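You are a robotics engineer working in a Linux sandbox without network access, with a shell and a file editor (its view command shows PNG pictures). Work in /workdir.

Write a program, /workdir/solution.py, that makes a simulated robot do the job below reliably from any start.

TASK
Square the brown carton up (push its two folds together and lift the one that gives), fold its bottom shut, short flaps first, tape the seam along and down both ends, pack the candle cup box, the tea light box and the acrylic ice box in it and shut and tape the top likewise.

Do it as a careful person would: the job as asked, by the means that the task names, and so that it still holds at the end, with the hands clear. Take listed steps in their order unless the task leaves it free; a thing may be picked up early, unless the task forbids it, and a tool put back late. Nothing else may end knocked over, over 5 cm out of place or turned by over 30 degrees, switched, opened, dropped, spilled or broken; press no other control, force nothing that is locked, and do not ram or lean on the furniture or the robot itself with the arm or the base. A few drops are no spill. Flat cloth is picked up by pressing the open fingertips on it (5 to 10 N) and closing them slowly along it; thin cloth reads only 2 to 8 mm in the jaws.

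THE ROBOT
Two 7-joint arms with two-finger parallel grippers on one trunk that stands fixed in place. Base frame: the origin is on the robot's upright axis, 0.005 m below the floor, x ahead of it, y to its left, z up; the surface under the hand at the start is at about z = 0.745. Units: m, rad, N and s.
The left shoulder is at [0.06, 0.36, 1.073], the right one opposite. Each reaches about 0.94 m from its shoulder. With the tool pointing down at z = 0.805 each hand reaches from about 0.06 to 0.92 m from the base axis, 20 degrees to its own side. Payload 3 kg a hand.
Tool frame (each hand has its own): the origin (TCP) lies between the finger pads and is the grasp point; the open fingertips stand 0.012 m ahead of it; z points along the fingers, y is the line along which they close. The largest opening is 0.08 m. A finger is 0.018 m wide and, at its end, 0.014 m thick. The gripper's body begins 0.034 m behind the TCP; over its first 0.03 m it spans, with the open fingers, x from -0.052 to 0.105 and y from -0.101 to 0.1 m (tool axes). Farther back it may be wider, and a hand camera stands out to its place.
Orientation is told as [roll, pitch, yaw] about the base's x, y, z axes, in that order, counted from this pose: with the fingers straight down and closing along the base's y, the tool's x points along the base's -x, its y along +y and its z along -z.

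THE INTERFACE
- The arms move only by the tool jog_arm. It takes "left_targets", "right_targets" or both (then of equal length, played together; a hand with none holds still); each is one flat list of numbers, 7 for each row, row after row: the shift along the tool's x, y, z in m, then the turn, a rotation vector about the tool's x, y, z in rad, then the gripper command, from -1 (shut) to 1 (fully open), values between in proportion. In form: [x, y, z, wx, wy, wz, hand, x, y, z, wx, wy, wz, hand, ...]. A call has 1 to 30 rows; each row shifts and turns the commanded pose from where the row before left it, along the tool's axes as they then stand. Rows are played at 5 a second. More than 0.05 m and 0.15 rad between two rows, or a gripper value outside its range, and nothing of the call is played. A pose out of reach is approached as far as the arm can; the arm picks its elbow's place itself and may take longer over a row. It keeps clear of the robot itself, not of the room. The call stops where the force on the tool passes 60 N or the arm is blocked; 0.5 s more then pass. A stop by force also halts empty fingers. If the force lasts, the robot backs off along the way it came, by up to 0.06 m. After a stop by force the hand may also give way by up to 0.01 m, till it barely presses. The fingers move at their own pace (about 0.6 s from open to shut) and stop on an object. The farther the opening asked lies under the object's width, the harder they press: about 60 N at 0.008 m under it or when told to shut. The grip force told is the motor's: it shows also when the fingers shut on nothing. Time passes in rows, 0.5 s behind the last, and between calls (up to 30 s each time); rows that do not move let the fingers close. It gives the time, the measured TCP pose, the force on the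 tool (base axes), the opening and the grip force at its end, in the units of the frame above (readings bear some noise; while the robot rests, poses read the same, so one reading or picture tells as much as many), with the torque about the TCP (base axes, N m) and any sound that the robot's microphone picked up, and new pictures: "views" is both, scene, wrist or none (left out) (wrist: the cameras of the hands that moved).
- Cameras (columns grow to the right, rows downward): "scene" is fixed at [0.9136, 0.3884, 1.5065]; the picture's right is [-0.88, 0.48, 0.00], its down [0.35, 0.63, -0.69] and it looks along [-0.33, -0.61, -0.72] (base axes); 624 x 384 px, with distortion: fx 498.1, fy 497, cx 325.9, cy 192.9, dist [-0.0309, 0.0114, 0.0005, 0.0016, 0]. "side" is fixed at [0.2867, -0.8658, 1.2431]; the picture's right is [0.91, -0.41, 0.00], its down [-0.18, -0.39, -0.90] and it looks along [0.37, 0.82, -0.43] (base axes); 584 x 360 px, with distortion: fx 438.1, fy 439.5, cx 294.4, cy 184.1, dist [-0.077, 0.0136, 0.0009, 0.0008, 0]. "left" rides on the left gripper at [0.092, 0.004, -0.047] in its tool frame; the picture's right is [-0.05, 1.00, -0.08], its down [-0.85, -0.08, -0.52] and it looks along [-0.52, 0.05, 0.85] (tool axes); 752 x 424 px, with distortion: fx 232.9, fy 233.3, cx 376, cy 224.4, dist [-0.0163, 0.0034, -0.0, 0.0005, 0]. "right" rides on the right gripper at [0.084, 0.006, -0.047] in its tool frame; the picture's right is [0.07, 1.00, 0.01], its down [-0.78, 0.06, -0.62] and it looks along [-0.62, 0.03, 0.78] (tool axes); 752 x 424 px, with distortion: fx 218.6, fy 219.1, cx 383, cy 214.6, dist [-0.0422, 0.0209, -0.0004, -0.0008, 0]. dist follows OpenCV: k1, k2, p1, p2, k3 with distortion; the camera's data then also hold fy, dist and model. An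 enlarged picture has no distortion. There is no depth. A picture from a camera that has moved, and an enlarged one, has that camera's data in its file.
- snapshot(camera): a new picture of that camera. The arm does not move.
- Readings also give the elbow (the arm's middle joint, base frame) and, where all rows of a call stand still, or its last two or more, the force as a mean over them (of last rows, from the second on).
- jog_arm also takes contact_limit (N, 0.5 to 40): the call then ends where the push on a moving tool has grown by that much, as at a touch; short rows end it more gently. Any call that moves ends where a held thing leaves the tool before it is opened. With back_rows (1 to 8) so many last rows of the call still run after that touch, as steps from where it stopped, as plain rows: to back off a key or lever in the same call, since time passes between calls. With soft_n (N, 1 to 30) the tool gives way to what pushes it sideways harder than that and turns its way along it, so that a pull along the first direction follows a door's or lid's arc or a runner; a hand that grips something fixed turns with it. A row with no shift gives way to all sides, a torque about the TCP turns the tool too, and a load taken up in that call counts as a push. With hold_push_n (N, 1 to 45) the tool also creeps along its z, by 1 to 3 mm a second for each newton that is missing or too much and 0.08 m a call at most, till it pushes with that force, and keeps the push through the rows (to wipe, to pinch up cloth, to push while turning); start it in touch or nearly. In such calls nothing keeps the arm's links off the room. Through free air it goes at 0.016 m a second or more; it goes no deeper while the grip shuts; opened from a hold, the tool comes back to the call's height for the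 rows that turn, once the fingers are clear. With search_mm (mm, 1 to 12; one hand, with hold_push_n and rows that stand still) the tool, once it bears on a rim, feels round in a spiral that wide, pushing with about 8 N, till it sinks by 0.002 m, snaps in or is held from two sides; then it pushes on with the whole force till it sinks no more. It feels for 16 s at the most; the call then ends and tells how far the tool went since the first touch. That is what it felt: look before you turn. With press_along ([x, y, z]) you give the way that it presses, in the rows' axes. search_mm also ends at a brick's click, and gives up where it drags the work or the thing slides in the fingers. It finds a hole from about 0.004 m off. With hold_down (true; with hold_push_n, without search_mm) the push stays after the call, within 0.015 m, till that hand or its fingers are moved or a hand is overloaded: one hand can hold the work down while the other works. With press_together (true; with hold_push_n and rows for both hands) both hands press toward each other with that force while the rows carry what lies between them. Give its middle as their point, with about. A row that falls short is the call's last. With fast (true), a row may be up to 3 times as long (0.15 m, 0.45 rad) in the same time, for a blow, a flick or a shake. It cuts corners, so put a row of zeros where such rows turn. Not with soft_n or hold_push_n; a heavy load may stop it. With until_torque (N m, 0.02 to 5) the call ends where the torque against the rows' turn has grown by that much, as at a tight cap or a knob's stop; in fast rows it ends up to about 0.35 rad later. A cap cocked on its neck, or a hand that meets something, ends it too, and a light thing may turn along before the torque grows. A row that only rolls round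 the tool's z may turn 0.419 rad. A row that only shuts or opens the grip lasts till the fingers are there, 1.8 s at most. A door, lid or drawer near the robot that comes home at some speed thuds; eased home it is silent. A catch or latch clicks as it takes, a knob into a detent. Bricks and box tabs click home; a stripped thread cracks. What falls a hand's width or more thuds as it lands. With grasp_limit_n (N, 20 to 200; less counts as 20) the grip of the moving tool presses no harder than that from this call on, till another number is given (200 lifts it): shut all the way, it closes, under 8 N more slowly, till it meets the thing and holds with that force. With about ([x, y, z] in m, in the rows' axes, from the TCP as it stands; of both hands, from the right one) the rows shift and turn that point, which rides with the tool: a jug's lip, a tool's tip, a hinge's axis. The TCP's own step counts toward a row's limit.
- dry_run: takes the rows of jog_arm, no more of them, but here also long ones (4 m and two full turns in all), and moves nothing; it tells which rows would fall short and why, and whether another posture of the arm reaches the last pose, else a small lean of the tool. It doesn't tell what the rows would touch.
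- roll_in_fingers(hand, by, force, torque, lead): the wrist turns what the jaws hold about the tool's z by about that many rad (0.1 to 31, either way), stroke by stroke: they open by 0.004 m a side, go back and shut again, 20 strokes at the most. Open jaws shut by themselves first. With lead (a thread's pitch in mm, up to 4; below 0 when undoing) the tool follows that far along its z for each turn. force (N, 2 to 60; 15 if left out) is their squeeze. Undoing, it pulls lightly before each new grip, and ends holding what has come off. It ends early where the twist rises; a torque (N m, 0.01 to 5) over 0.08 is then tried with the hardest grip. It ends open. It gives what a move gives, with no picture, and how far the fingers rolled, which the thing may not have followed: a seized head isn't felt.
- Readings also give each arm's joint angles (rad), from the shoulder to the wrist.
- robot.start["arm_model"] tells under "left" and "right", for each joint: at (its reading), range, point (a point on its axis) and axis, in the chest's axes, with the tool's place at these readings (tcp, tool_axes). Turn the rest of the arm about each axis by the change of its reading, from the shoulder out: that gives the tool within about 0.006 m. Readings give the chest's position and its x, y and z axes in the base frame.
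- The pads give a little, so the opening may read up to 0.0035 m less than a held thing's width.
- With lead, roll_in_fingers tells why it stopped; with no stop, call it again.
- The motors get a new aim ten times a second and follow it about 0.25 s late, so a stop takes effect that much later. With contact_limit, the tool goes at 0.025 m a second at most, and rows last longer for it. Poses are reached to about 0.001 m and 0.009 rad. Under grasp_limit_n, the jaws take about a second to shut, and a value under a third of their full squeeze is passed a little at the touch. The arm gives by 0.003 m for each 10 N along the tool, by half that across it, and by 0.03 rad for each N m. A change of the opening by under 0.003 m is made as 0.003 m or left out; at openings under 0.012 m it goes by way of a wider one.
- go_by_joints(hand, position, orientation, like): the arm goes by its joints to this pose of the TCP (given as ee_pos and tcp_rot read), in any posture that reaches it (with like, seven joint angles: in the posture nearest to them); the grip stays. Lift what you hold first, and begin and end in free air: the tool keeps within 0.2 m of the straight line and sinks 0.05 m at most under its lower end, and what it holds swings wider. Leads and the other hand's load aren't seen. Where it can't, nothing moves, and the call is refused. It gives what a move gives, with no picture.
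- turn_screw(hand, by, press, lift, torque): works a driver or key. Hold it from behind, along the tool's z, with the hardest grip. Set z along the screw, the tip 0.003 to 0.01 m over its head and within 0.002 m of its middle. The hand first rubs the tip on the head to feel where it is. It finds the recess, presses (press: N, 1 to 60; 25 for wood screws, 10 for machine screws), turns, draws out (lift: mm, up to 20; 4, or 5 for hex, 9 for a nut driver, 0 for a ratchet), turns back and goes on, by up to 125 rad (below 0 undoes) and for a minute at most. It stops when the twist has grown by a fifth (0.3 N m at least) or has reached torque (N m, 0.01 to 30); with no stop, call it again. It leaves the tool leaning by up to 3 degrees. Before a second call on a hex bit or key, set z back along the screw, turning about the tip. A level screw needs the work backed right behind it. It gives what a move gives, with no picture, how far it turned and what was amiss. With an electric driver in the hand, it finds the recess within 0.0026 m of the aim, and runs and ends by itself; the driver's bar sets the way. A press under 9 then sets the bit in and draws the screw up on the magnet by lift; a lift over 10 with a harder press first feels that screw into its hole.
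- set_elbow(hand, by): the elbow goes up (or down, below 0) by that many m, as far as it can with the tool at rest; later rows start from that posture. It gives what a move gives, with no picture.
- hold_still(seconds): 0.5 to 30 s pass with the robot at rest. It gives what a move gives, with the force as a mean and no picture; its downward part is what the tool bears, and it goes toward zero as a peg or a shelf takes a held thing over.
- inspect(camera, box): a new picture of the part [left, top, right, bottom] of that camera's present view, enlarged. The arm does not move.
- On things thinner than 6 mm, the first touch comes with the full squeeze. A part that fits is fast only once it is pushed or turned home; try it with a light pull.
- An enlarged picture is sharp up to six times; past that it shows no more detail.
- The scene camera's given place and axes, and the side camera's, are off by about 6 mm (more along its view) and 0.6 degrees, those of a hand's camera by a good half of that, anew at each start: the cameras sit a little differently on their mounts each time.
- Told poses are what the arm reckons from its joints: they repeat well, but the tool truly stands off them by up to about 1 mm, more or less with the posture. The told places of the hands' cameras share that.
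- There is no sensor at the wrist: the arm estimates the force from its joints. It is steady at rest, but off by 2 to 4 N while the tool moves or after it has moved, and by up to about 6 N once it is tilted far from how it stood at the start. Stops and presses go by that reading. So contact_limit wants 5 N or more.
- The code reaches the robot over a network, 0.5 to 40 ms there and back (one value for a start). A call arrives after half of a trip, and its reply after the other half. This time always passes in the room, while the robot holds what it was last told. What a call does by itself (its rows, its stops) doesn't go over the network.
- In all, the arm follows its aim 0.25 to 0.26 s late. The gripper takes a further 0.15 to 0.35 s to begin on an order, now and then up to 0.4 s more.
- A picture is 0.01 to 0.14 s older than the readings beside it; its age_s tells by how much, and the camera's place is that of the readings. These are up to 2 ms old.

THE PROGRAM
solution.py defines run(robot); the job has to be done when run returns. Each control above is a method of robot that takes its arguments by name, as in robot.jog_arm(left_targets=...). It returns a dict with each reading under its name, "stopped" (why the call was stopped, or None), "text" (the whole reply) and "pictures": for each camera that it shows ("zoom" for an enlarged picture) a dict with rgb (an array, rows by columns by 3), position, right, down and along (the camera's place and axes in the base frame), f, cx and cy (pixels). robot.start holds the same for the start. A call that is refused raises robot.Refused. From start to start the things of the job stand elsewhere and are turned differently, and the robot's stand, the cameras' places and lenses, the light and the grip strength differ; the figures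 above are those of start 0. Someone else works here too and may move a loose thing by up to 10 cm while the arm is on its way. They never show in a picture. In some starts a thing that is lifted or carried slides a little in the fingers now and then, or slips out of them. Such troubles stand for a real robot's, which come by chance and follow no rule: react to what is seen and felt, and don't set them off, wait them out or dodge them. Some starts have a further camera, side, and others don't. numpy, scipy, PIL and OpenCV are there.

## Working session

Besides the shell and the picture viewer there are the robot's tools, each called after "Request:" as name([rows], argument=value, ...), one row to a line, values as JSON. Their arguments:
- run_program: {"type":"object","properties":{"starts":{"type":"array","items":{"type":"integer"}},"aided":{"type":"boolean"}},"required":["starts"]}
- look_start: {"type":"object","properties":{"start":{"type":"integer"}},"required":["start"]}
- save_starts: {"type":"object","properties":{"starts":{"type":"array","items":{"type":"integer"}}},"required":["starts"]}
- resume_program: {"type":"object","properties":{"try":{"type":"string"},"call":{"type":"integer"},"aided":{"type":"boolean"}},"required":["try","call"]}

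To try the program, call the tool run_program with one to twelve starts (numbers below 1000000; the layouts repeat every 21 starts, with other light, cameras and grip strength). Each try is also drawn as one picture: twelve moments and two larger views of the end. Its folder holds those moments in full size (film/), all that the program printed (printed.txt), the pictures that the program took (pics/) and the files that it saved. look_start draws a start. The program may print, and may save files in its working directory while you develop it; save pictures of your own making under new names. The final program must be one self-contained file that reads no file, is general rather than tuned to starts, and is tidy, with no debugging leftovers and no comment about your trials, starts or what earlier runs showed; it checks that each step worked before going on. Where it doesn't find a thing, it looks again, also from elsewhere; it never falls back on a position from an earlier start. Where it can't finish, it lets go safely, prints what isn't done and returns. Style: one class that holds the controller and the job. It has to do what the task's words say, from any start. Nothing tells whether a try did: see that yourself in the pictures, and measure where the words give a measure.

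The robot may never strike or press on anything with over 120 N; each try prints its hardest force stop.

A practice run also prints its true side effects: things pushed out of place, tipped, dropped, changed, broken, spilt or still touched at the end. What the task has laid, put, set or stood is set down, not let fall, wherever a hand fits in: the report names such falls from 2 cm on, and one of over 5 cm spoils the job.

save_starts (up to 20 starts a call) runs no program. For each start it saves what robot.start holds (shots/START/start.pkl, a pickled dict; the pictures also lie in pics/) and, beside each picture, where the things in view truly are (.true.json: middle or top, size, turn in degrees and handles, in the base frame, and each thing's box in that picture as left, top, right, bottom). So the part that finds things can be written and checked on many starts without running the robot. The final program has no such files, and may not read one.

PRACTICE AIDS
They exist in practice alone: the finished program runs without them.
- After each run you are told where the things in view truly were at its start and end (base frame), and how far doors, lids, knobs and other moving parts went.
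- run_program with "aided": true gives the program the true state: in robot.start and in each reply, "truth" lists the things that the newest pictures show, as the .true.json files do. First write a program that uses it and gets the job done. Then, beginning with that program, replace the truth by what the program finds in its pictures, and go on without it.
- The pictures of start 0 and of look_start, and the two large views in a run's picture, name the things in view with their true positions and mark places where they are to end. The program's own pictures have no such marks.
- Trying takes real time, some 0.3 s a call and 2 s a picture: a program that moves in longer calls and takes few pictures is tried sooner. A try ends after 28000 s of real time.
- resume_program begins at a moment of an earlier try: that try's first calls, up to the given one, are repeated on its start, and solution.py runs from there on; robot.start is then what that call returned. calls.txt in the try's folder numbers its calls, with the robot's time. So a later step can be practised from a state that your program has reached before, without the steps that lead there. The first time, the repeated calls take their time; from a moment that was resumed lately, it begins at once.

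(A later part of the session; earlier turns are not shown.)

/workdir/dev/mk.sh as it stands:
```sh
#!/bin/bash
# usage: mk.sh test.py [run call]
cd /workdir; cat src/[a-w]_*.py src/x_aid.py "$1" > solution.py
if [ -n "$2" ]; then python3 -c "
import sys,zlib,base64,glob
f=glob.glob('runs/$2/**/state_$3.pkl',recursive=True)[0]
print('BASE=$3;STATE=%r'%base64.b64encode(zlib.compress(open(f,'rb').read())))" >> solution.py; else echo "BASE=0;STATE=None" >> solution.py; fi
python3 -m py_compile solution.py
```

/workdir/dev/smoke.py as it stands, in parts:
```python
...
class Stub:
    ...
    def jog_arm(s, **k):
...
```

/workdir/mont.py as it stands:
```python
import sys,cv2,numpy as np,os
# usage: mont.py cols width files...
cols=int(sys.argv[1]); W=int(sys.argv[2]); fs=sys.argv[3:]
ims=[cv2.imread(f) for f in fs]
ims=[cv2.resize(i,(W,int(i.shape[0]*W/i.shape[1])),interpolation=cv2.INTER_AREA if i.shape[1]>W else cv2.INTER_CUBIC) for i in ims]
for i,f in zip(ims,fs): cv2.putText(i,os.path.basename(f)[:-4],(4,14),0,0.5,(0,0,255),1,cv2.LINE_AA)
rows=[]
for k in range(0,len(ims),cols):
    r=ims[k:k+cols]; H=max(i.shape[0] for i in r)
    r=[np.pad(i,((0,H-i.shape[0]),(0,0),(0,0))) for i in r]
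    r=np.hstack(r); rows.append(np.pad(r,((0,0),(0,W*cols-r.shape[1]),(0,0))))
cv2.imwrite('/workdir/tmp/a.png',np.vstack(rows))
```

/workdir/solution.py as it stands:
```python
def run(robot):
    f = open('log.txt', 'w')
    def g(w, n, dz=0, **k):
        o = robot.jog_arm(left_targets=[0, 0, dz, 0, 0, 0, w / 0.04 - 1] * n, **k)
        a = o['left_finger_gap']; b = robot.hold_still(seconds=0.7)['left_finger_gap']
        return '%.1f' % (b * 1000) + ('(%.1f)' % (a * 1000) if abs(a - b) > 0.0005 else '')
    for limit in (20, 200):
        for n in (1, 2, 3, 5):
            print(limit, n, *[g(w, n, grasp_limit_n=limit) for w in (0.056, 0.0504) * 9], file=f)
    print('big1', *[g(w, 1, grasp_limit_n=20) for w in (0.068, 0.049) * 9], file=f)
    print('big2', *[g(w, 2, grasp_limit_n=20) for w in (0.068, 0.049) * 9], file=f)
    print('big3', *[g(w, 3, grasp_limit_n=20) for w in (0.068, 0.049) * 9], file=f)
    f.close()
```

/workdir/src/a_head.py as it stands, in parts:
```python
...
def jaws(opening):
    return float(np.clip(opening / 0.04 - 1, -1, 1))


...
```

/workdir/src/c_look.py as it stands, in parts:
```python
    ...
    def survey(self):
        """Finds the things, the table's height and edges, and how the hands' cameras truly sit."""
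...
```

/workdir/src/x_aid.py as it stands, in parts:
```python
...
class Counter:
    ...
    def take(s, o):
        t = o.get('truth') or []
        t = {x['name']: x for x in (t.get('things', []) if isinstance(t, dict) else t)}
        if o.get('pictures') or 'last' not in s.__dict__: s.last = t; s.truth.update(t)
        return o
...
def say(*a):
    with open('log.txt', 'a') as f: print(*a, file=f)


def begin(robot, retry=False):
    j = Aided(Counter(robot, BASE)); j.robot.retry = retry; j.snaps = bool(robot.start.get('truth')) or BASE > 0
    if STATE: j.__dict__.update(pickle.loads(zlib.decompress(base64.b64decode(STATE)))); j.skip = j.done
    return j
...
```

```bash
cd /workdir && for d in runs/085_start50 runs/086_start50 runs/087_start50 runs/088_start*; do echo "# $d"; grep -h ' T \|^T ' $d/log.txt | cut -c1-150 | head -12; done; cat src/x_aid.py | head -60
```

```text
# runs/085_start50
# runs/086_start50
# runs/087_start50
# runs/088_start14
T can 56.0>56.0 51.0>51.1  6.6 [ 4.5  3.3 -3.8] 51.1  6.6
T can 56.0>56.0 50.4>51.1  5.9 [ 4.7  6.2 -1.7] 51.1  6.1
T can 56.0>56.2 49.6>50.9  9.3 [ 4.4  6.7 -2.9] 50.9  9.6
T tea 46.0>45.8 41.0>42.8  0.1 [-1.5  5.4 -0.9] 41.2  8.0
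T tea 46.0>46.2 40.4>41.2  6.5 [7.1 7.8 0.4] 41.2  6.4
T tea 46.0>46.4 39.6>41.0  9.9 [ 6.8 10.7 -0.2] 41.0  9.8
T acr 54.0>54.3 49.0>49.6  7.5 [ 3.   4.7 -0.9] 49.6  6.8
T acr 54.0>53.6 48.4>49.6  8.5 [ 3.   6.1 -1.9] 49.6  9.1
T acr 54.0>53.6 47.6>49.4 10.6 [ 4.   7.  -1.9] 49.4 10.9
# runs/088_start15
T can 56.0>55.4 51.0>50.8  7.9 [2.6 7.5 0.8] 50.8  7.9
T can 56.0>55.9 50.4>45.5 17.7 CRACK [-0.1  0.1 -0.1] 50.4  0.1
T can 56.0>56.3 49.6>51.3  0.1 [-1.1 -0.4 -2.6] 51.3  0.1
T tea 46.0>47.1 41.0>41.4  0.1 CRACK [-0.7 -2.   0.1] 41.4  0.2
T tea 46.0>46.2 40.4>41.4  0.1 [ 0.2 -0.4 -0.5] 41.4  0.0
T tea 46.0>46.2 39.6>41.4  0.0 [-0.9 -2.4 -2. ] 41.4  0.1
T acr 54.0>53.9 49.0>49.7  2.9 [ 3.4  4.  -1.9] 49.7  3.7
T acr 54.0>53.7 48.4>49.5  5.5 [ 2.9  4.8 -1.6] 49.5  5.0
T acr 54.0>53.7 47.6>49.3  9.4 [ 2.9  6.4 -1.1] 49.3  9.1
# runs/088_start21
T can 56.0>55.9 51.0>51.8  2.3 [ 3.2  2.5 -4.9] 51.8  2.6
T can 56.0>55.9 50.4>51.8  4.4 [ 3.1  3.3 -2.7] 51.8  4.1
T can 56.0>55.9 49.6>51.8  5.8 [ 2.9  4.7 -3. ] 51.8  6.2
T tea 46.0>45.9 41.0>42.1  2.9 [ 2.4  2.6 -2.3] 41.8  2.3
T tea 46.0>45.9 40.4>41.8  4.6 [ 3.7  3.  -2.9] 41.8  3.9
T tea 46.0>45.9 39.6>41.6  6.9 [ 4.4  5.7 -1.5] 41.6  7.1
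T acr 54.0>53.7 49.0>50.0  2.4 [ 1.9  1.6 -2.3] 50.0  3.0
T acr 54.0>54.0 48.4>50.0  4.1 [ 2.9  3.9 -4.4] 50.0  4.4
T acr 54.0>54.0 47.6>49.7  6.9 [ 4.8  5.4 -5.1] 49.7  6.9
# runs/088_start22
T can 56.0>55.6 51.0>52.8  0.0 [-0.5 -0.1  1.5] 52.8  0.0
T can 56.0>55.6 50.4>51.6 12.8 [ 3.9  6.2 -1.9] 51.6 12.9
T can 56.0>55.6 49.6>51.6 12.7 [ 4.6  7.  -0.7] 51.6 12.4
T tea 46.0>46.8 41.0>41.8  6.2 [ 3.7  7.1 -2. ] 41.8  6.6
T tea 46.0>45.8 40.4>41.6 12.3 [4.3 7.1 0. ] 41.6 11.6
T tea 46.0>45.6 39.6>41.6 12.4 [ 3.4  5.3 -0.4] 41.6 12.4
T acr 54.0>54.0 49.0>49.8  7.3 [ 1.2  4.8 -2.3] 49.8  7.5
T acr 54.0>54.0 48.4>49.8 12.4 [ 3.5  6.1 -0.6] 49.8 12.3
T acr 54.0>53.8 47.6>49.8 13.1 [ 3.5  7.5 -0.8] 49.6 18.6
# runs/088_start24
T acr 54.0>53.9 49.0>49.6  3.3 [ 4.4  4.7 -1.4] 49.6  2.9
T acr 54.0>53.6 48.4>57.7  3.1 CRACK [-0.6 -0.2 -2. ] 47.4  0.0
T acr 54.0>54.2 47.6>47.4  0.0 [-0.2  0.1 -2.6] 47.4  0.1
# runs/088_start31
T can 56.0>56.2 51.0>51.9  2.0 [ 2.5  1.9 -0.1] 51.9  2.7
T can 56.0>55.9 50.4>51.9  4.9 [ 4.5  4.3 -0.2] 51.9  4.6
T can 56.0>55.9 49.6>51.9  7.6 [ 2.6  7.5 -1.8] 51.9  7.2
T .. the tea light box has been moved
T .. the fingers met something beside the acrylic ice box
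# runs/088_start50
T can 56.0>56.1 51.0>50.7  6.0 [ 5.8  9.6 -1.8] 50.7  5.3
T can 56.0>55.4 50.4>44.2 11.0 CRACK [0.2 0.2 0.4] 50.7  0.2
T can 56.0>55.8 49.6>49.6  0.2 [ 0.3  0.1 -0.5] 49.6  0.1
T tea 46.0>45.6 41.0>41.5  2.3 [ 4.   2.7 -1.8] 41.5  2.1
T tea 46.0>46.2 40.4>41.1  2.5 [ 3.8  3.8 -0.3] 41.1  2.4
T tea 46.0>46.2 39.6>40.8  5.4 [ 3.4  4.7 -2.6] 40.8  5.1
T acr 54.0>54.1 49.0>49.6  2.0 [ 4.2  2.8 -2.7] 49.6  2.2
T acr 54.0>53.7 48.4>46.6 24.3 [0.5 1.4 0.7] 47.9  0.0
T acr 54.0>54.1 47.6>47.9  0.0 [-0.3  0.2  1.1] 47.9  0.0
# runs/088_start58
T can 56.0>55.9 51.0>46.7 25.7 CRACK [0.4 0.6 0. ] 51.3  0.1
T can 56.0>56.2 50.4>52.1  0.1 [-0.1 -0.3 -0.5] 52.1  0.0
T can 56.0>56.2 49.6>49.4  0.2 [ 0.5  0.3 -1.2] 49.4  0.1
T tea 46.0>46.4 41.0>42.2  0.0 [-0.4 -0.5 -1.5] 42.2  0.0
T tea 46.0>46.4 40.4>41.4  9.1 [ 3.4  7.  -0.9] 41.4  9.0
T tea 46.0>46.4 39.6>41.4 12.6 [ 4.2  8.2 -0.8] 41.4 12.2
T acr 54.0>54.0 49.0>49.8  4.0 [ 3.2  5.2 -3.5] 49.8  4.1
T acr 54.0>54.0 48.4>49.8 10.7 [ 3.8  7.7 -2.1] 49.4 11.2
T acr 54.0>53.6 47.6>49.4 15.3 [ 2.5  3.1 -2.1] 49.0 14.9
import pickle, os, sys, traceback, zlib, base64
np.set_printoptions(precision=4, suppress=True, linewidth=200)


class Counter:
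    def __init__(s, robot, base):
        s.robot, s.n, s.start, s.Refused, s.truth = robot, base, robot.start, robot.Refused, {}
        s.take(robot.start)
    def take(s, o):
        t = o.get('truth') or []
        t = {x['name']: x for x in (t.get('things', []) if isinstance(t, dict) else t)}
        if o.get('pictures') or 'last' not in s.__dict__: s.last = t; s.truth.update(t)
        return o
    def __getattr__(s, k):
        def call(**kw):
            o = s.take(getattr(s.robot, k)(**kw))
            s.n += 1
            if k == 'jog_arm':
                odd = [l[:160] for l in o['text'].split('\n') if not l.startswith(('time', 'left_', 'right_', 'chest', 'left joints allow', 'right joints allow', 'stops so far'))]
                odd = [l[:28] if 'as much as was asked' in l else l for l in odd if 'icture' not in l]
                if odd: say('  [%d]' % s.n, odd, *[np.round(o[h + '_joint angles'], 1) for h in HANDS if 'reach' in o['text'] and h + ' hand out' in o['text']])
            return o
        return call


def panel_centres(th, fl):
    w = np.array([np.cos(th), 0, np.sin(th)]); S, T, N = np.eye(3); m = np.array([np.sin(th), 0, -np.cos(th)])
    o = N * 0.00175; W = {'front': (o, N, 0.0503), 'back': (o + w * WIDTH, -N, 0.0503), 'left': (o - S * LENGTH / 2 + w * WIDTH / 2, m, 0.046), 'right': (o + S * LENGTH / 2 + w * WIDTH / 2, -m, 0.046)}
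    out = {}
    for k, (c, i, h) in W.items():
        out['brown carton' if k == 'front' else 'brown carton %s wall' % k] = c - i * 0.00175
        for e, sg in (('top', 1), ('bottom', -1)):
            n = 'brown carton %s %s flap' % (k, e); a = np.radians(fl.get(n, 0))
            out[n] = c + T * sg * (h + 0.0342 * np.cos(a)) + i * (0.0342 * np.sin(a) - 0.00175)
    return out


class Aided(CartonJob):
    snaps = True
    def true_state(s, cams=('scene', 'side')):
        r = s.robot
        if cams: r.truth = {k: v for k, v in r.truth.items() if 'carton' not in k}
        for c in cams:
            try: r.snapshot(camera=c)
            except r.Refused: pass
        t = r.truth if cams else r.last; fl = {k: v['now'] for k, v in t.items() if 'flap' in k}
        th = [t[k]['now'] for k in ('brown carton left wall', 'brown carton right wall') if k in t] + [180 - t[k]['now'] for k in ('brown carton back wall',) if k in t]
        th = np.radians((th + [88.88])[0]); M = panel_centres(th, fl); K = [k for k in M if k in t]
        if len(K) < 3: return None
        A = np.array([M[k] for k in K]); B = np.array([t[k]['centre'] for k in K])
        R = Rotation.align_vectors(B - B.mean(0), A - A.mean(0))[0].as_matrix(); o = B.mean(0) - R @ A.mean(0)
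        mid = o + R @ (np.array([np.cos(th), 0, np.sin(th)]) * WIDTH / 2 + [0, 0, 0.00175])
        return SimpleNamespace(middle=mid, R=R, origin=o + R[:, 2] * 0.00175, angle=np.degrees(th), flaps=fl, yaw=bearing(R[:, 0]))
    def told(s, c):
        return '' if c is None else 'th %.1f %s mid %s yaw %.1f T %s' % (c.angle, ' '.join('%s%s=%.0f' % (k.split()[2][0], k.split()[3][0], v) for k, v in sorted(c.flaps.items(), key=lambda a: a[0].split()[3] + a[0]) if abs(v) > 2), np.round(c.middle, 3), c.yaw, np.round(c.R[:, 1], 2))
    def off(s, i):
        if i.name == 'carton':
            c = s.true_state(())
            if c is None: return 'at %s %.1f ang %.1f' % (np.round(i.middle, 3), i.yaw, i.angle)
            return 'off %s yaw %.1f ang %.1f' % (np.round((i.middle - (c.origin if i.lying else c.middle)) * 1000), wrap(i.yaw - c.yaw, 180), i.angle)grep: runs/085_start50/log.txt: No such file or directory
```

```bash
cd /workdir && for d in runs/085* runs/086* runs/087*; do echo "# $d"; ls $d | head -8 | tr '\n' ' '; grep -h '^T \| T ' $d/printed.txt $d/*/log.txt 2>/dev/null | cut -c1-260 | head -14; done
```

```text
# runs/085_start50
calls.txt film film.png printed.txt solution.py # runs/086_start50
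calls.txt film film.png log.txt pics printed.txt solution.py # runs/087_start50
calls.txt film film.png log.txt pics printed.txt solution.py 
```

```bash
cd /workdir && for d in runs/085* runs/086* runs/087*; do echo "# $d"; tail -22 $d/printed.txt | cut -c1-240; done; tail -22 runs/087_start50/solution.py | cut -c1-200 | head -20
```

```text
# runs/085_start50
0.0683
0.052 | 0.0571 0.0 N  | 0.0524 0.0 N 
0.0515 | 0.0561 0.0 N  | 0.0513 1.5 N 
0.051 | 0.0554 0.2 N  | 0.0513 1.8 N 
0.0505 | 0.0551 0.0 N  | 0.0510 3.0 N 
0.05 | 0.0551 0.0 N  | 0.0503 0.1 N ['heard: crack', 'stopped in row 4 (left hand): the held thing left ']
0.0495 | 0.0544 0.0 N  | 0.0493 0.1 N 
0.049 | 0.0544 0.0 N  | 0.0493 0.1 N 
0.0485 | 0.0534 0.1 N  | 0.0483 0.1 N 
0.048 | 0.0534 0.1 N  | 0.0483 0.0 N 
0.047 | 0.0524 0.1 N  | 0.0473 0.0 N 
# runs/086_start50
# runs/087_start50
    say('empty', g('left', 0, 8, 200), g('left', 0.03, 4, 20), g('left', 0, 8, 20), g('left', 0.08))
    def close_on(h, item):
        w = item.size[1]; say(item.name, h)
        if 'candle' in item.name:
            for d in (0.0003, 0.0007):
                say(g(h, w + 0.004), g(h, w - d)); say(*slide(h))
            g(h, w + 0.006); s.shift([h], UP * 0.011)
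            say('shallow', g(h, w - 0.003, 6))
        if 'tea' in item.name:
            s.shift([h], heading(item.yaw) * 0.053)
            say('end', g(h, w - 0.003, 6))
        if 'ice' in item.name:
            say(g(h, w + 0.004), g(h, w - 0.0012)); say(*slide(h))
            say('no impact', g(h, w - 0.004))
            say('shut', g(h, 0, 8)); say(*slide(h))
        s.settle([h], OPEN); s.withdraw([h], 0.05); raise RuntimeError
    s.close_on = close_on
    for b in s.boxes:
        try: s.take(b, [b], (0,))
        except RuntimeError as e:
```

```bash
cd /workdir && for d in runs/086* runs/087*; do echo "# $d"; tail -32 $d/log.txt | grep -v 'approach\|^==' | cut -c1-240; done; tail -25 runs/086_start50/solution.py | cut -c1-200 | head -22
```

```text
# runs/086_start50
0.0500 0.0544  0.0 > 0.0503  0.1 | 0.0544  0.0 > 0.0503  0.1 |
0.0495 0.0534  0.1 > 0.0493  0.1 | 0.0534  0.0 > 0.0493  0.0 |
0.0490 0.0534  0.1 > 0.0493  0.0 | 0.0534  0.1 > 0.0493  0.0 |
0.0485 0.0524  0.0 > 0.0483  0.1 | 0.0524  0.0 > 0.0483  0.1 |
0.0480 0.0524  0.1 > 0.0483  0.0 | 0.0524  0.1 > 0.0483  0.1 |
0.0475 0.0513  0.1 > 0.0473  0.1 | 0.0513  0.0 > 0.0473  0.0 |
tea light box 20
0.0420 0.0462  0.0 > 0.0422  0.5 | 0.0462  0.2 > 0.0422  0.3 |
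0.0415 0.0452  0.2 > 0.0415  1.2 | 0.0456  0.0 > 0.0418  0.9 |
0.0410 0.0449  0.0 > 0.0415  2.0 | 0.0456  0.0 > 0.0405  5.5 |
  [74] ['heard: crack']
0.0405 0.0445  0.1 > 0.0405  0.0 CRACK | 0.0445  0.0 > 0.0405  0.1 |
0.0400 0.0445  0.0 > 0.0405  0.1 | 0.0445  0.0 > 0.0405  0.0 |
0.0395 0.0435  0.1 > 0.0394  0.1 | 0.0435  0.0 > 0.0394  0.0 |
0.0390 0.0435  0.0 > 0.0394  0.0 | 0.0435  0.0 > 0.0394  0.1 |
0.0385 0.0425  0.0 > 0.0384  0.1 | 0.0425  0.1 > 0.0384  0.0 |
0.0380 0.0425  0.0 > 0.0384  0.1 | 0.0425  0.0 > 0.0384  0.0 |
0.0375 0.0415  0.0 > 0.0374  0.0 | 0.0415  0.0 > 0.0374  0.0 |
acrylic ice box 20
0.0500 0.0541  0.1 > 0.0503  0.4 | 0.0541  0.0 > 0.0503  0.6 |
0.0495 0.0530  0.1 > 0.0496  1.4 | 0.0537  0.0 > 0.0500  0.9 |
0.0490 0.0530  0.1 > 0.0496  1.7 | 0.0527  0.0 > 0.0496  2.5 |
0.0485 0.0524  0.0 > 0.0493  3.2 | 0.0524  0.1 > 0.0493  3.3 |
0.0480 0.0524  0.1 > 0.0490  2.9 | 0.0517  0.0 > 0.0486  2.6 |
  [129] ['heard: crack', 'stopped in row 4 (left hand): the held thing left the tool; the commanded pose is now the measured one']
0.0475 0.0517  0.1 > 0.0476  0.0 CRACK | 0.0513  0.1 > 0.0476  0.1 |
0.0470 0.0513  0.0 > 0.0476  0.1 | 0.0513  0.0 > 0.0476  0.1 |
0.0465 0.0507  0.1 > 0.0466  0.2 | 0.0507  0.0 > 0.0466  0.1 |
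0.0460 0.0507  0.0 > 0.0466  0.0 | 0.0507  0.0 > 0.0466  0.1 |
0.0455 0.0496  0.0 > 0.0456  0.1 | 0.0496  0.0 > 0.0456  0.1 |
# runs/087_start50
empty 0.0000>0.0000 22.3 0.0300>0.0299  0.0 0.0000>0.0000  6.6 0.0800>0.0799  0.1
candle cup box right
0.0560>0.0561  0.1 0.0517>0.0520  0.3
[-0.6 -0.5 -0.4 -0.4 -0.8] 0.0520  0.0
  [34] ['heard: crack']
0.0560>0.0561  0.0 CRACK 0.0513>0.0510  0.1
[20.7 21.5 22.9 23.4 -5.4] 0.0510  0.0
shallow 0.0490>0.0490  0.0
.. 
tea light box left
  [59] ['stopped in row 5 (left hand): the held thing left the tool; the commanded pose is now the measured one']
end 0.0390>0.0388  0.3
.. 
acrylic ice box left
0.0540>0.0537  0.0 0.0488>0.0496  1.5
[ 2.6  5.4  5.4  4.  -1.7] 0.0496  2.5
no impact 0.0460>0.0476  9.4
  [81] ['heard: crack']
shut 0.0000>0.0394 16.1 CRACK
[ 6.1  7.7  7.9  7.2 -4.3] 0.0377 16.4
.. 
    s.robot.inspect(camera=cam, box=[int(max(0, u - r * W / H)), int(max(0, v - r)), int(min(W, u + r * W / H)), int(min(H, v + r))])
_print = print
def print(*a, **k):
    if not (a and isinstance(a[0], str) and a[0] == 'Trouble:'): _print(*a, **k)
def guarded(job):
    try: job.run()
    except Exception as e: say('CRASH', traceback.format_exc()); print('CRASH', repr(e))

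def run(robot):
    s = begin(robot); s.skip = 0
    def tell(h): return '%.4f %4.1f%s' % (s.gap(h), s.reading[h + '_finger_force'], ' CRACK' * ('crack' in s.reading['text']))
    def close_on(h, item):
        limit = LIMITS[item.name]
        def g(w, n=4):
            s.reading = s.robot.jog_arm(**{h + '_targets': [0, 0, 0, 0, 0, 0, jaws(w)] * n}, grasp_limit_n=limit); return tell(h)
        say(item.name, limit)
        for d in np.arange(0, 0.0046, 0.0005):
            w = item.size[1] - d
            say('%.4f' % w, *[g(w + 0.004) + ' > ' + g(w) + ' |' for _ in range(2)])
        s.settle([h], OPEN); s.withdraw([h], 0.05); raise RuntimeError
    s.close_on = close_on
    for b in s.boxes:
```

```bash
cd /workdir && for d in runs/0[4-8]*; do f=$(ls $d/log.txt 2>/dev/null); [ -z "$f" ] && continue; n=$(grep -c 'heard.*crack' $f); m=$(grep -o 'jaws(box.size\[1\] - [0-9.]*)\|jaws(item.size\[1\] - [0-9.]*)\|grasp_limit_n=[a-z0-9 ]*' $d/solution.py | sort -u | tr '\n' ';'); p=$(grep -c '^==.*pack' $f); l=$(grep -c 'lowered' $f); echo "$(basename $d) cracks=$n lowered=$l $m"; done | awk '{split($1,a,"_"); r=a[1]; split($2,c,"="); split($3,l,"="); L[r]+=l[2]; if(c[2]>0) C[r]=C[r] " " a[2] "(" c[2] ")"; $1=$2=$3=""; M[r]=$0} END{for(r in L) if (L[r]>0 || C[r]) print r, L[r], C[r], M[r]}' | sort | tail -42
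```

```text
055 5     grasp_limit_n=200;grasp_limit_n=200 if item is self;
059 6     grasp_limit_n=200;grasp_limit_n=200 if item is self;
061 11  start14(1)    grasp_limit_n=200;grasp_limit_n=200 if item is self;
062 0  start14(1)    grasp_limit_n=20;grasp_limit_n=200;grasp_limit_n=200 if item is self;
065 11     grasp_limit_n=200;grasp_limit_n=200 if item is self;jaws(item.size[1] - 0.003);
068 15     grasp_limit_n=200;grasp_limit_n=200 if item is self;jaws(item.size[1] - 0.003);
070 18     grasp_limit_n=200;grasp_limit_n=200 if item is self;jaws(item.size[1] - 0.003);
072 5     grasp_limit_n=200;grasp_limit_n=200 if item is self;jaws(item.size[1] - 0.003);
073 2     grasp_limit_n=200;grasp_limit_n=200 if item is self;jaws(item.size[1] - 0.003);
074 63     grasp_limit_n=200;grasp_limit_n=200 if item is self;jaws(item.size[1] - 0.003);
075 35  start15(1)    grasp_limit_n=200;grasp_limit_n=200 if item is self;jaws(item.size[1] - 0.003);
076 31     grasp_limit_n=20;grasp_limit_n=200;jaws(box.size[1] - 0.003);
078 29     grasp_limit_n=20;grasp_limit_n=200;jaws(box.size[1] - 0.003);
082 63     grasp_limit_n=20;grasp_limit_n=200;jaws(box.size[1] - 0.003);
083 2     grasp_limit_n=20;grasp_limit_n=200;jaws(box.size[1] - 0.003);
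084 86  start24(1) start50(2)    grasp_limit_n=20;grasp_limit_n=200;jaws(box.size[1] - 0.003);
086 0  start50(3)    grasp_limit_n=20;grasp_limit_n=200;grasp_limit_n=limit;jaws(box.size[1] - 0.003);
087 0  start50(2)    grasp_limit_n=20;grasp_limit_n=200;grasp_limit_n=limit;jaws(box.size[1] - 0.003);
088 0  start15(2) start24(1) start50(1) start58(1)    grasp_limit_n=20;grasp_limit_n=200;grasp_limit_n=limit;jaws(box.size[1] - 0.003);
```

```bash
cd /workdir && for d in 088_start15 088_start24 088_start50 088_start58 086_start50 075_start15 084_start24 084_start50 061_start14; do echo "# $d"; grep -h 'crack\|held thing' runs/$d/log.txt | cut -c1-170; done; grep -n "" runs/088_start58/calls.txt | sed -n 17,26p | cut -c1-200
```

```text
# 088_start15
  [28] ['heard: crack', 'stopped in row 3 (right hand): the held thing left the tool; the commanded pose is now the measured one']
  [57] ['heard: crack', 'stopped in row 2 (right hand): the held thing left the tool; the commanded pose is now the measured one']
# 088_start24
  [28] ['heard: crack', 'stopped in row 5 (left hand): the held thing left the tool; the commanded pose is now the measured one']
# 088_start50
  [28] ['heard: crack', 'stopped in row 3 (right hand): the held thing left the tool; the commanded pose is now the measured one']
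  [109] ['stopped in row 3 (left hand): the held thing left the tool; the commanded pose is now the measured one']
# 088_start58
  [17] ['heard: crack', 'stopped in row 2 (right hand): the held thing left the tool; the commanded pose is now the measured one']
# 086_start50
  [29] ['heard: crack']
  [74] ['heard: crack']
  [129] ['heard: crack', 'stopped in row 4 (left hand): the held thing left the tool; the commanded pose is now the measured one']
# 075_start15
  [36] ['heard: crack']
# 084_start24
  [63] ['heard: crack', 'stopped in row 3 (right hand): the held thing left the tool; the commanded pose is now the measured one']
TROUBLE require:75 < follow:864 < close_on:1254 < take:1241 < clear_away:1313 < make_room:1326 < make_room_to_open:1340 stopped in row 3 (right hand): the held thing left
  [252] ['stopped in row 4 (right hand): the held thing left the tool; the commanded pose is now the measured one']
TROUBLE require:75 < home:909 < tape:1711 stopped in row 4 (right hand): the held thing left the tool; the commanded pose is now the measured one
# 084_start50
  [19] ['heard: crack', 'stopped in row 6 (left hand): the held thing left the tool; the commanded pose is now the measured one']
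TROUBLE require:75 < follow:864 < close_on:1254 < take:1241 < clear_away:1313 < make_room:1326 < make_room_to_open:1340 stopped in row 6 (left hand): the held thing left 
  [50] ['stopped in row 4 (left hand): the held thing left the tool; the commanded pose is now the measured one']
TROUBLE require:75 < follow:864 < close_on:1254 < take:1241 < clear_away:1313 < make_room:1326 < make_room_to_open:1340 stopped in row 4 (left hand): the held thing left 
  [65] ['heard: crack']
# 061_start14
  [20] ['heard: crack']
17:17 69.5 s jog_arm
18:18 70.5 s hold_still
19:19 71.2 s jog_arm
20:20 72.2 s hold_still
21:21 73.0 s jog_arm
22:22 74.0 s hold_still
23:23 75.1 s jog_arm
24:24 75.8 s jog_arm
25:25 77.3 s hold_still
26:26 78.2 s jog_arm
```

```bash
cd /workdir && tail -34 runs/087_start50/solution.py | cut -c1-200 | head -13; sed -n 14,50p runs/087_start50/calls.txt | tr '\n' ';'; ls runs/087_start50/film runs/088_start58/film
```

```text
    s = begin(robot); s.skip = 0
    def tell(h): return '%.4f %4.1f%s' % (s.gap(h), s.reading[h + '_finger_force'], ' CRACK' * ('crack' in s.reading['text']))
    def g(h, w, n=4, limit=20):
        s.grip[h] = jaws(w)
        s.reading = s.robot.jog_arm(**{h + '_targets': [0, 0, 0, 0, 0, 0, jaws(w)] * n}, grasp_limit_n=limit); return '%.4f>' % w + tell(h)
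    def slide(h):
        s.wait(0.5); f0 = s.force(h)[2]; out = []
        for _ in range(4):
            s.shift([h], -UP * 0.0012); s.wait(0.5); out.append(round(s.force(h)[2] - f0, 1))
        s.shift([h], UP * 0.02, speed=0.03); s.wait(1); out.append(round(s.force(h)[2] - f0, 1))
        t = tell(h); s.shift([h], -UP * 0.0152, speed=0.03)
        return np.array(out), t
    say('empty', g('left', 0, 8, 200), g('left', 0.03, 4, 20), g('left', 0, 8, 20), g('left', 0.08))
14 59.0 s jog_arm;15 62.5 s jog_arm;16 64.5 s jog_arm;17 69.2 s jog_arm;18 70.3 s jog_arm;19 73.2 s jog_arm;20 75.2 s jog_arm;21 76.7 s jog_arm;22 77.7 s hold_still;23 78.4 s jog_arm;24 79.4 s hold_still;25 80.2 s jog_arm;26 81.2 s hold_still;27 81.9 s jog_arm;28 82.9 s hold_still;29 83.6 s jog_arm;30 84.7 s hold_still;31 86.0 s jog_arm;32 87.5 s hold_still;33 88.6 s jog_arm;34 90.4 s jog_arm;35 92.1 s jog_arm;36 93.1 s hold_still;37 93.9 s jog_arm;38 94.9 s hold_still;39 95.6 s jog_arm;40 96.6 s hold_still;41 97.3 s jog_arm;42 98.4 s hold_still;43 99.1 s jog_arm;44 100.1 s hold_still;45 101.4 s jog_arm;46 102.9 s hold_still;47 104.0 s jog_arm;48 106.0 s jog_arm;49 106.7 s jog_arm;50 108.6 s jog_arm;runs/087_start50/film:
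00_50s.png
01_63s.png
02_69s.png
03_81s.png
04_93s.png
05_98s.png
06_110s.png
07_117s.png
08_136s.png
09_152s.png
10_161s.png
11_175s.png

runs/088_start58/film:
00_0s.png
01_11s.png
02_53s.png
03_68s.png
04_80s.png
05_97s.png
06_109s.png
07_131s.png
08_146s.png
09_164s.png
10_193s.png
11_210s.png
```

```bash
cd /workdir && cat dev/mont.py | head -20; python3 dev/mont.py 2 700 runs/088_start58/film/03_68s.png runs/088_start58/film/04_80s.png runs/088_start58/film/07_131s.png runs/088_start58/film/11_210s.png; ls -t tmp | head -3
```

```text
smoke
e.py
v.pycat: dev/mont.py: No such file or directory
python3.13: can't open file '/workdir/dev/mont.py': [Errno 2] No such file or directory
```

```bash
cd /workdir && cat mont.py | head -20; cat crop.py; python3 mont.py 2 700 runs/088_start58/film/03_68s.png runs/088_start58/film/04_80s.png runs/088_start58/film/07_131s.png runs/088_start58/film/11_210s.png; ls -t tmp | head -3
```

```text
import sys,cv2,numpy as np,os
# usage: mont.py cols width files...
cols=int(sys.argv[1]); W=int(sys.argv[2]); fs=sys.argv[3:]
ims=[cv2.imread(f) for f in fs]
ims=[cv2.resize(i,(W,int(i.shape[0]*W/i.shape[1])),interpolation=cv2.INTER_AREA if i.shape[1]>W else cv2.INTER_CUBIC) for i in ims]
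for i,f in zip(ims,fs): cv2.putText(i,os.path.basename(f)[:-4],(4,14),0,0.5,(0,0,255),1,cv2.LINE_AA)
rows=[]
for k in range(0,len(ims),cols):
    r=ims[k:k+cols]; H=max(i.shape[0] for i in r)
    r=[np.pad(i,((0,H-i.shape[0]),(0,0),(0,0))) for i in r]
    r=np.hstack(r); rows.append(np.pad(r,((0,0),(0,W*cols-r.shape[1]),(0,0))))
cv2.imwrite('/workdir/tmp/a.png',np.vstack(rows))
import sys,cv2,numpy as np,os
# usage: crop.py cols scale x0,y0,x1,y1 files... [x0,y0,x1,y1 files...]
cols=int(sys.argv[1]); S=float(sys.argv[2]); ims=[]
for a in sys.argv[3:]:
    if not a.endswith('png'): x0,y0,x1,y1=map(int,a.split(',')); continue
    i=cv2.resize(cv2.imread(a)[y0:y1,x0:x1],None,fx=S,fy=S,interpolation=cv2.INTER_CUBIC); cv2.putText(i,os.path.basename(a)[:-4],(4,14),0,0.5,(0,0,255),1,cv2.LINE_AA); ims.append(i)
H=max(i.shape[0] for i in ims); W=max(i.shape[1] for i in ims); ims=[np.pad(i,((0,H-i.shape[0]),(0,W-i.shape[1]),(0,0))) for i in ims]
while len(ims)%cols: ims.append(ims[0]*0)
cv2.imwrite('/workdir/tmp/a.png',np.vstack([np.hstack(ims[k:k+cols]) for k in range(0,len(ims),cols)]))
a.png
smoke
e.py
```

View /workdir/tmp/a.png

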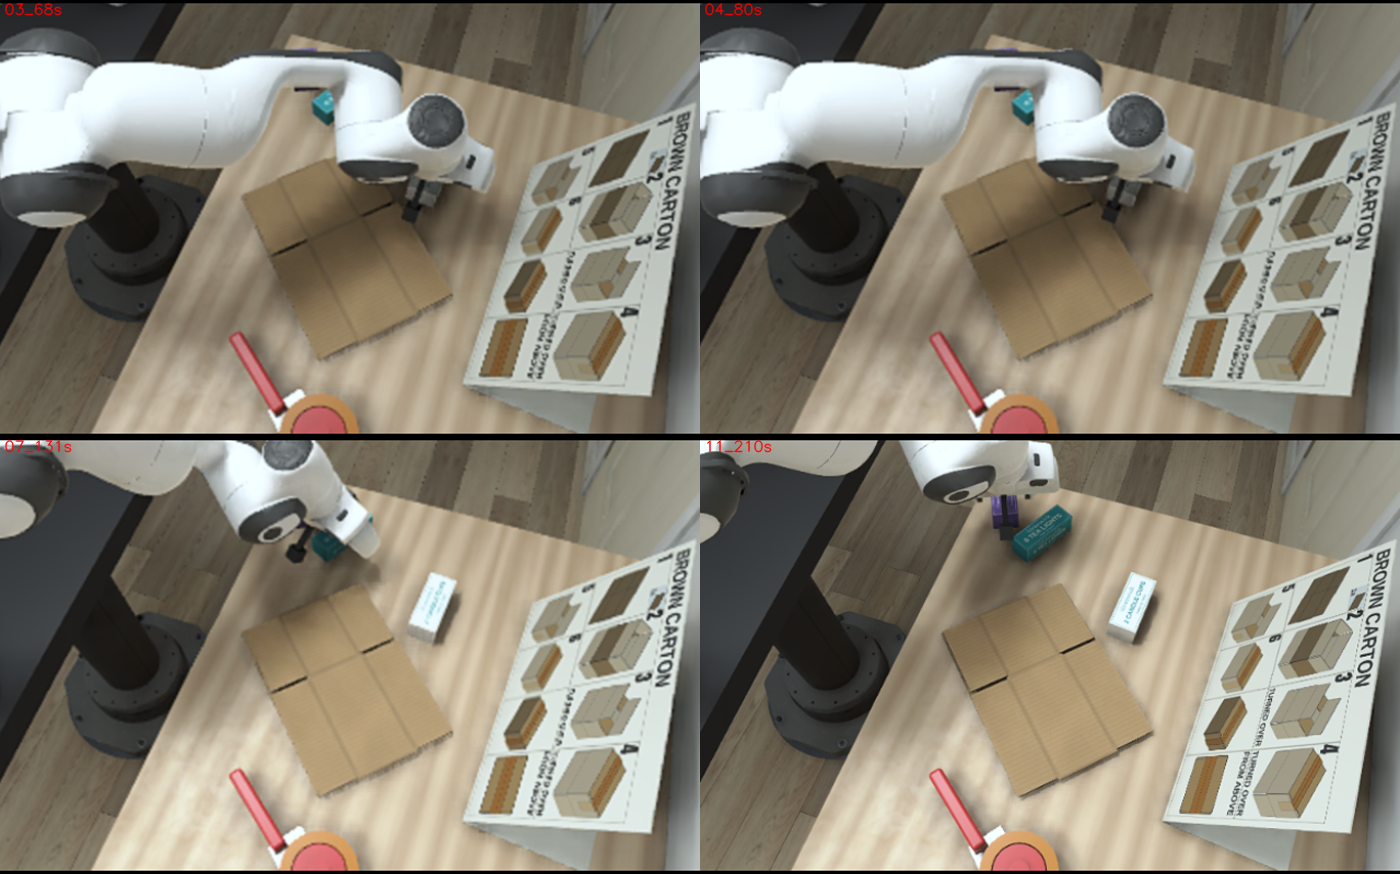

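```bash
cd /workdir && cat > dev/t8.py <<'EOF'

def run(robot):
    import time
    s = begin(robot); s.skip = 0; s.survey()
    def rd(o, h): return '%.1f/%.0f' % (o[h + '_finger_gap'] * 1000, o[h + '_finger_force'])
    def close_on(h, item):
        w = 0.022
        o = robot.dry_run(**{h + '_targets': [0, 0, 0, 0, 0, 0, 0.]}); say('dry keys', list(o))
        o2 = robot.inspect(camera='scene', box=[0, 0, 20, 20]); say('inspect keys', list(o2), o2.get('time'), s.reading['time'])
        fast = h + '_finger_gap' in o
        sg = 1
        for k in range(16):
            robot.jog_arm(**{h + '_targets': [0, 0, 0, 0, 0, 0, jaws(w + 0.004)] * 3}, grasp_limit_n=20)
            sg = -sg
            o = robot.jog_arm(**{h + '_targets': [sg * 0.0003 * (k % 2), 0, 0, 0, 0, 0, jaws(w - 0.0016)]}); out = [rd(o, h)]; t0 = o['time']
            for j in range(8):
                if fast and k < 8:
                    time.sleep(0.15); o = robot.dry_run(**{h + '_targets': [0, 0, 0, 0, 0, 0, 0.]})
                elif k < 8: o = robot.hold_still(seconds=0.5)
                else: o = robot.jog_arm(**{h + '_targets': [0, 0, 0, 0, 0, 0, jaws(w - 0.0016)]})
                out.append(rd(o, h))
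            say('T', *out, '%.1f' % (o['time'] - t0))
        raise RuntimeError
    s.close_on = close_on
    try: s.take(s.gun, [s.gun])
    except RuntimeError as e: say('T ..', str(e)[:80])
EOF
grep -l 'towing\|slid' runs/084_start*/log.txt; for n in 58 50 24 22; do echo $n; grep 'towing' runs/084_start$n/log.txt | head -2 | cut -c1-80; done; dev/mk.sh dev/t8.py
```

```text
runs/084_start22/log.txt
runs/084_start23/log.txt
runs/084_start24/log.txt
runs/084_start28/log.txt
runs/084_start30/log.txt
runs/084_start31/log.txt
runs/084_start36/log.txt
runs/084_start50/log.txt
runs/084_start53/log.txt
runs/084_start58/log.txt
runs/084_start62/log.txt
58
50
24
268 towing: 0.0698 7.9 [-0.0006 -0.0007  0.0001] L[-1.7 -1.6 -0.1] R[ 2.  -1.2  
22
```

Request:
run_program(starts=[58], aided=true)

```text
start 58: the program ran to its end; ended at 212 s after 177 calls; force stops 0; side effects: carton taper is still touched; picture: runs/090_start58/film.png
truly, at the start (base frame, m): brown carton middle [0.633, -0.108, 0.739], turned -49.0 degrees; candle cup box middle [0.797, 0.009, 0.758], turned 81.0 degrees; brown carton inside top [0.599, -0.137, 0.808], turned -49.0 degrees; tea light box middle [0.603, 0.132, 0.756], turned 58.0 degrees; acrylic ice box middle [0.516, 0.178, 0.757], turned 110.0 degrees; brown carton left top flap middle [0.676, -0.034, 0.745], turned to 0.0 degrees (shut 90.0, open 0.0); brown carton left wall middle [0.615, -0.087, 0.745], turned to 2.0 degrees (shut 90.0, open 0.0); brown carton front bottom flap middle [0.568, -0.163, 0.739], turned to 0.0 degrees (shut 90.0, open 0.0); brown carton left bottom flap middle [0.553, -0.14, 0.745], turned to 0.0 degrees (shut 90.0, open 0.0); brown carton back bottom flap middle [0.656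, -0.266, 0.747], turned to 0.0 degrees (shut 90.0, open 0.0); brown carton front top flap middle [0.697, -0.053, 0.739], turned to 0.0 degrees (shut 90.0, open 0.0); brown carton right bottom flap middle [0.677, -0.284, 0.741], turned to -0.0 degrees (shut 90.0, open 0.0); brown carton back wall middle [0.72, -0.21, 0.747], turned to 178.0 degrees (shut 90.0, open 0.0); red tape gun middle [0.688, -0.446, 0.766], turned -41.0 degrees; brown carton right wall middle [0.739, -0.231, 0.741], turned to 2.0 degrees (shut 90.0, open 0.0)
truly, at the end (base frame, m): candle cup box middle [0.797, 0.009, 0.758], turned 81.0 degrees; brown carton inside top [0.599, -0.137, 0.808], turned -49.0 degrees; tea light box middle [0.603, 0.132, 0.756], turned 58.0 degrees; acrylic ice box middle [0.516, 0.178, 0.757], turned 110.0 degrees; red tape gun middle [0.688, -0.445, 0.766], turned -42.0 degrees; brown carton right bottom flap middle [0.677, -0.284, 0.741], turned to -0.0 degrees (shut 90.0, open 0.0); brown carton back bottom flap middle [0.656, -0.266, 0.747], turned to 0.0 degrees (shut 90.0, open 0.0); brown carton right wall middle [0.739, -0.231, 0.741], turned to 2.0 degrees (shut 90.0, open 0.0); brown carton back wall middle [0.72, -0.21, 0.747], turned to 178.0 degrees (shut 90.0, open 0.0); brown carton front bottom flap middle [0.568, -0.163, 0.739], turned to 0.0 degrees (shut 90.0, open 0.0); brown carton left bottom flap middle [0.553, -0.14, 0.745], turned to 0.0 degrees (shut 90.0, open 0.0); brown carton back top flap middle [0.785, -0.155, 0.747], turned to 0.0 degrees (shut 90.0, open 0.0); brown carton left wall middle [0.615, -0.087, 0.745], turned to 2.0 degrees (shut 90.0, open 0.0); brown carton front top flap middle [0.697, -0.053, 0.739], turned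 to 0.0 degrees (shut 90.0, open 0.0); brown carton left top flap middle [0.676, -0.034, 0.745], turned to 0.0 degrees (shut 90.0, open 0.0)
truly, parts that move: brown carton left top flap turns from 90 (shut) to 0 (open) degrees: 0 at the start, 0 to 0 on the way, 0 at the end; brown carton left wall turns from 90 (shut) to 0 (open) degrees: 2 at the start, 2 to 2 on the way, 2 at the end; brown carton front bottom flap turns from 90 (shut) to 0 (open) degrees: 0 at the start, 0 to 0 on the way, 0 at the end; brown carton left bottom flap turns from 90 (shut) to 0 (open) degrees: 0 at the start, 0 to 0 on the way, 0 at the end; brown carton back bottom flap turns from 90 (shut) to 0 (open) degrees: 0 at the start, 0 to 0 on the way, 0 at the end; brown carton front top flap turns from 90 (shut) to 0 (open) degrees: 0 at the start, 0 to 0 on the way, 0 at the end; brown carton right bottom flap turns from 90 (shut) to 0 (open) degrees: -0 at the start, -0 to -0 on the way, -0 at the end; brown carton back wall turns from 90 (shut) to 0 (open) degrees: 178 at the start, 178 to 178 on the way, 178 at the end
```

```bash
cd /workdir && tail -19 runs/090_start58/log.txt | cut -c1-200
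```

```text
dry keys ['stopped', 'text', 'every row is in reach', 'truth', 'pictures']
inspect keys ['stopped', 'text', '14.90 times; it has an f, cx and cy of its own', 'truth', 'pictures'] None 62.8
T 22.0/13 22.0/14 22.0/14 22.0/13 22.0/13 22.0/14 22.0/14 22.0/13 22.0/13 8.0
T 22.0/14 22.0/13 22.0/14 22.0/14 22.0/13 22.0/14 22.0/13 22.0/13 22.0/14 8.1
T 22.0/14 22.0/13 22.0/13 22.0/13 22.0/13 22.0/13 22.0/13 22.0/14 22.0/14 8.0
T 22.0/13 22.0/14 22.0/13 22.0/13 22.0/14 22.0/13 22.0/13 22.0/13 22.0/14 8.0
T 22.0/14 22.0/13 22.0/14 22.0/13 22.0/13 22.0/14 22.0/13 22.0/14 22.0/13 8.1
T 22.0/14 22.0/14 22.0/13 22.0/13 22.0/13 22.0/13 22.0/14 22.0/14 22.0/13 8.1
T 22.0/14 22.0/13 22.0/13 22.0/13 22.0/13 22.0/13 22.0/14 22.0/13 22.0/14 8.0
T 22.0/13 22.0/13 22.0/13 22.0/13 22.0/13 22.0/14 22.0/14 22.0/13 22.0/13 8.0
T 22.0/0 22.0/0 22.0/0 22.0/0 22.0/0 22.0/0 22.0/0 22.0/0 22.0/0 5.8
T 22.0/0 22.0/0 22.0/0 22.0/0 22.0/0 22.0/0 22.0/0 22.0/0 22.0/0 5.7
T 22.0/0 22.0/0 22.0/0 22.0/0 22.0/0 22.0/0 22.0/0 22.0/0 22.0/0 5.8
T 22.0/0 22.0/0 22.0/0 22.0/0 22.0/0 22.0/0 22.0/0 22.0/0 22.0/13 6.4
T 22.0/13 22.0/14 22.0/14 22.0/14 22.0/14 22.0/13 22.0/13 22.0/13 22.0/13 5.8
T 22.0/14 22.0/14 22.0/13 22.0/14 22.0/13 22.0/13 22.0/13 22.0/13 22.0/13 5.7
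T 22.0/14 22.0/13 22.0/14 22.0/13 22.0/13 22.0/13 22.0/13 22.0/14 22.0/13 5.8
T 22.0/13 22.0/14 22.0/14 22.0/14 22.0/14 22.0/14 22.0/14 22.0/13 22.0/14 5.7
T .. 
```

```bash
cd /workdir && tail -12 runs/089_start50/log.txt | cut -c1-200; cat > dev/t8.py <<'EOF'

def run(robot):
    s = begin(robot); s.skip = 0
    sg = [1]
    def row(w, **k):
        sg[0] *= -1
        o = robot.jog_arm(**{h + '_targets': [sg[0] * 0.004, 0, 0, 0, 0, 0, jaws(w / 1000)] for h in HANDS}, **k)
        return [o[h + '_finger_gap'] * 1000 - w for h in HANDS]
    for step in (5.6, 19, 3.2):
        out = []
        for k in range(20):
            w = 45 + 0.37 * (k % 7)
            robot.jog_arm(**{h + '_targets': [0, 0, 0, 0, 0, 0, jaws((w + step) / 1000)] * 4 for h in HANDS}, grasp_limit_n=20)
            out += [*np.transpose([row(w) for _ in range(3)])]
        say('T', step, ' | '.join(' '.join('%.1f' % v for v in r) if np.abs(r).max() > 0.5 else '' for r in out))
EOF
dev/mk.sh dev/t8.py
```

```text
20 1 56.1 50.3 56.1 50.3 56.1 50.3 56.1 50.3 56.1 50.3 56.1 50.3 56.1 50.3 56.1 50.3 56.1 50.3
20 2 56.1 50.3 56.1 50.3 56.1 50.3 56.1 50.3 56.1 50.3 56.1 50.3 56.1 50.3 56.1 50.3 56.1 50.3
20 3 56.1 50.3 56.1 50.3 56.1 50.3 56.1 50.3 56.1 50.3 56.1 50.3 56.1 50.3 56.1 50.3 56.1 50.3
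20 5 56.1 50.3 56.1 50.3 56.1 50.3 56.1 50.3 56.1 50.3 56.1 50.3 56.1 50.3 56.1 50.3 56.1 50.3
200 1 56.1 50.3 56.1 50.3 56.1 50.3 56.1 50.3 56.1 50.3 56.1 50.3 56.1 50.3 56.1 50.3 56.1 50.3
200 2 56.1 50.3 56.1 50.3 56.1 50.3 56.1 50.3 56.1 50.3 56.1 50.3 56.1 50.3 56.1 50.3 56.1 50.3
200 3 56.1 50.3 56.1 50.3 56.1 50.3 56.1 50.3 56.1 50.3 56.1 50.3 56.1 50.3 56.1 50.3 56.1 50.3
200 5 56.1 50.3 56.1 50.3 56.1 50.3 56.1 50.3 56.1 50.3 56.1 50.3 56.1 50.3 56.1 50.3 56.1 50.3
big1 68.3 47.9 68.0 48.6 67.7 48.6 67.7 48.6 67.7 49.0 67.7 50.7 67.7 48.6 67.7 48.6 67.7 49.0
big2 68.0 49.0 68.0 49.0 68.0 49.0 68.0 49.0 68.0 49.0 68.0 47.9 67.7 49.0 67.7 49.0 67.7 49.0
big3 67.7 49.0 67.7 50.7 67.7 48.6 67.7 48.6 67.7 50.7 67.7 48.6 67.7 48.6 67.7 48.6 67.7 48.6
```

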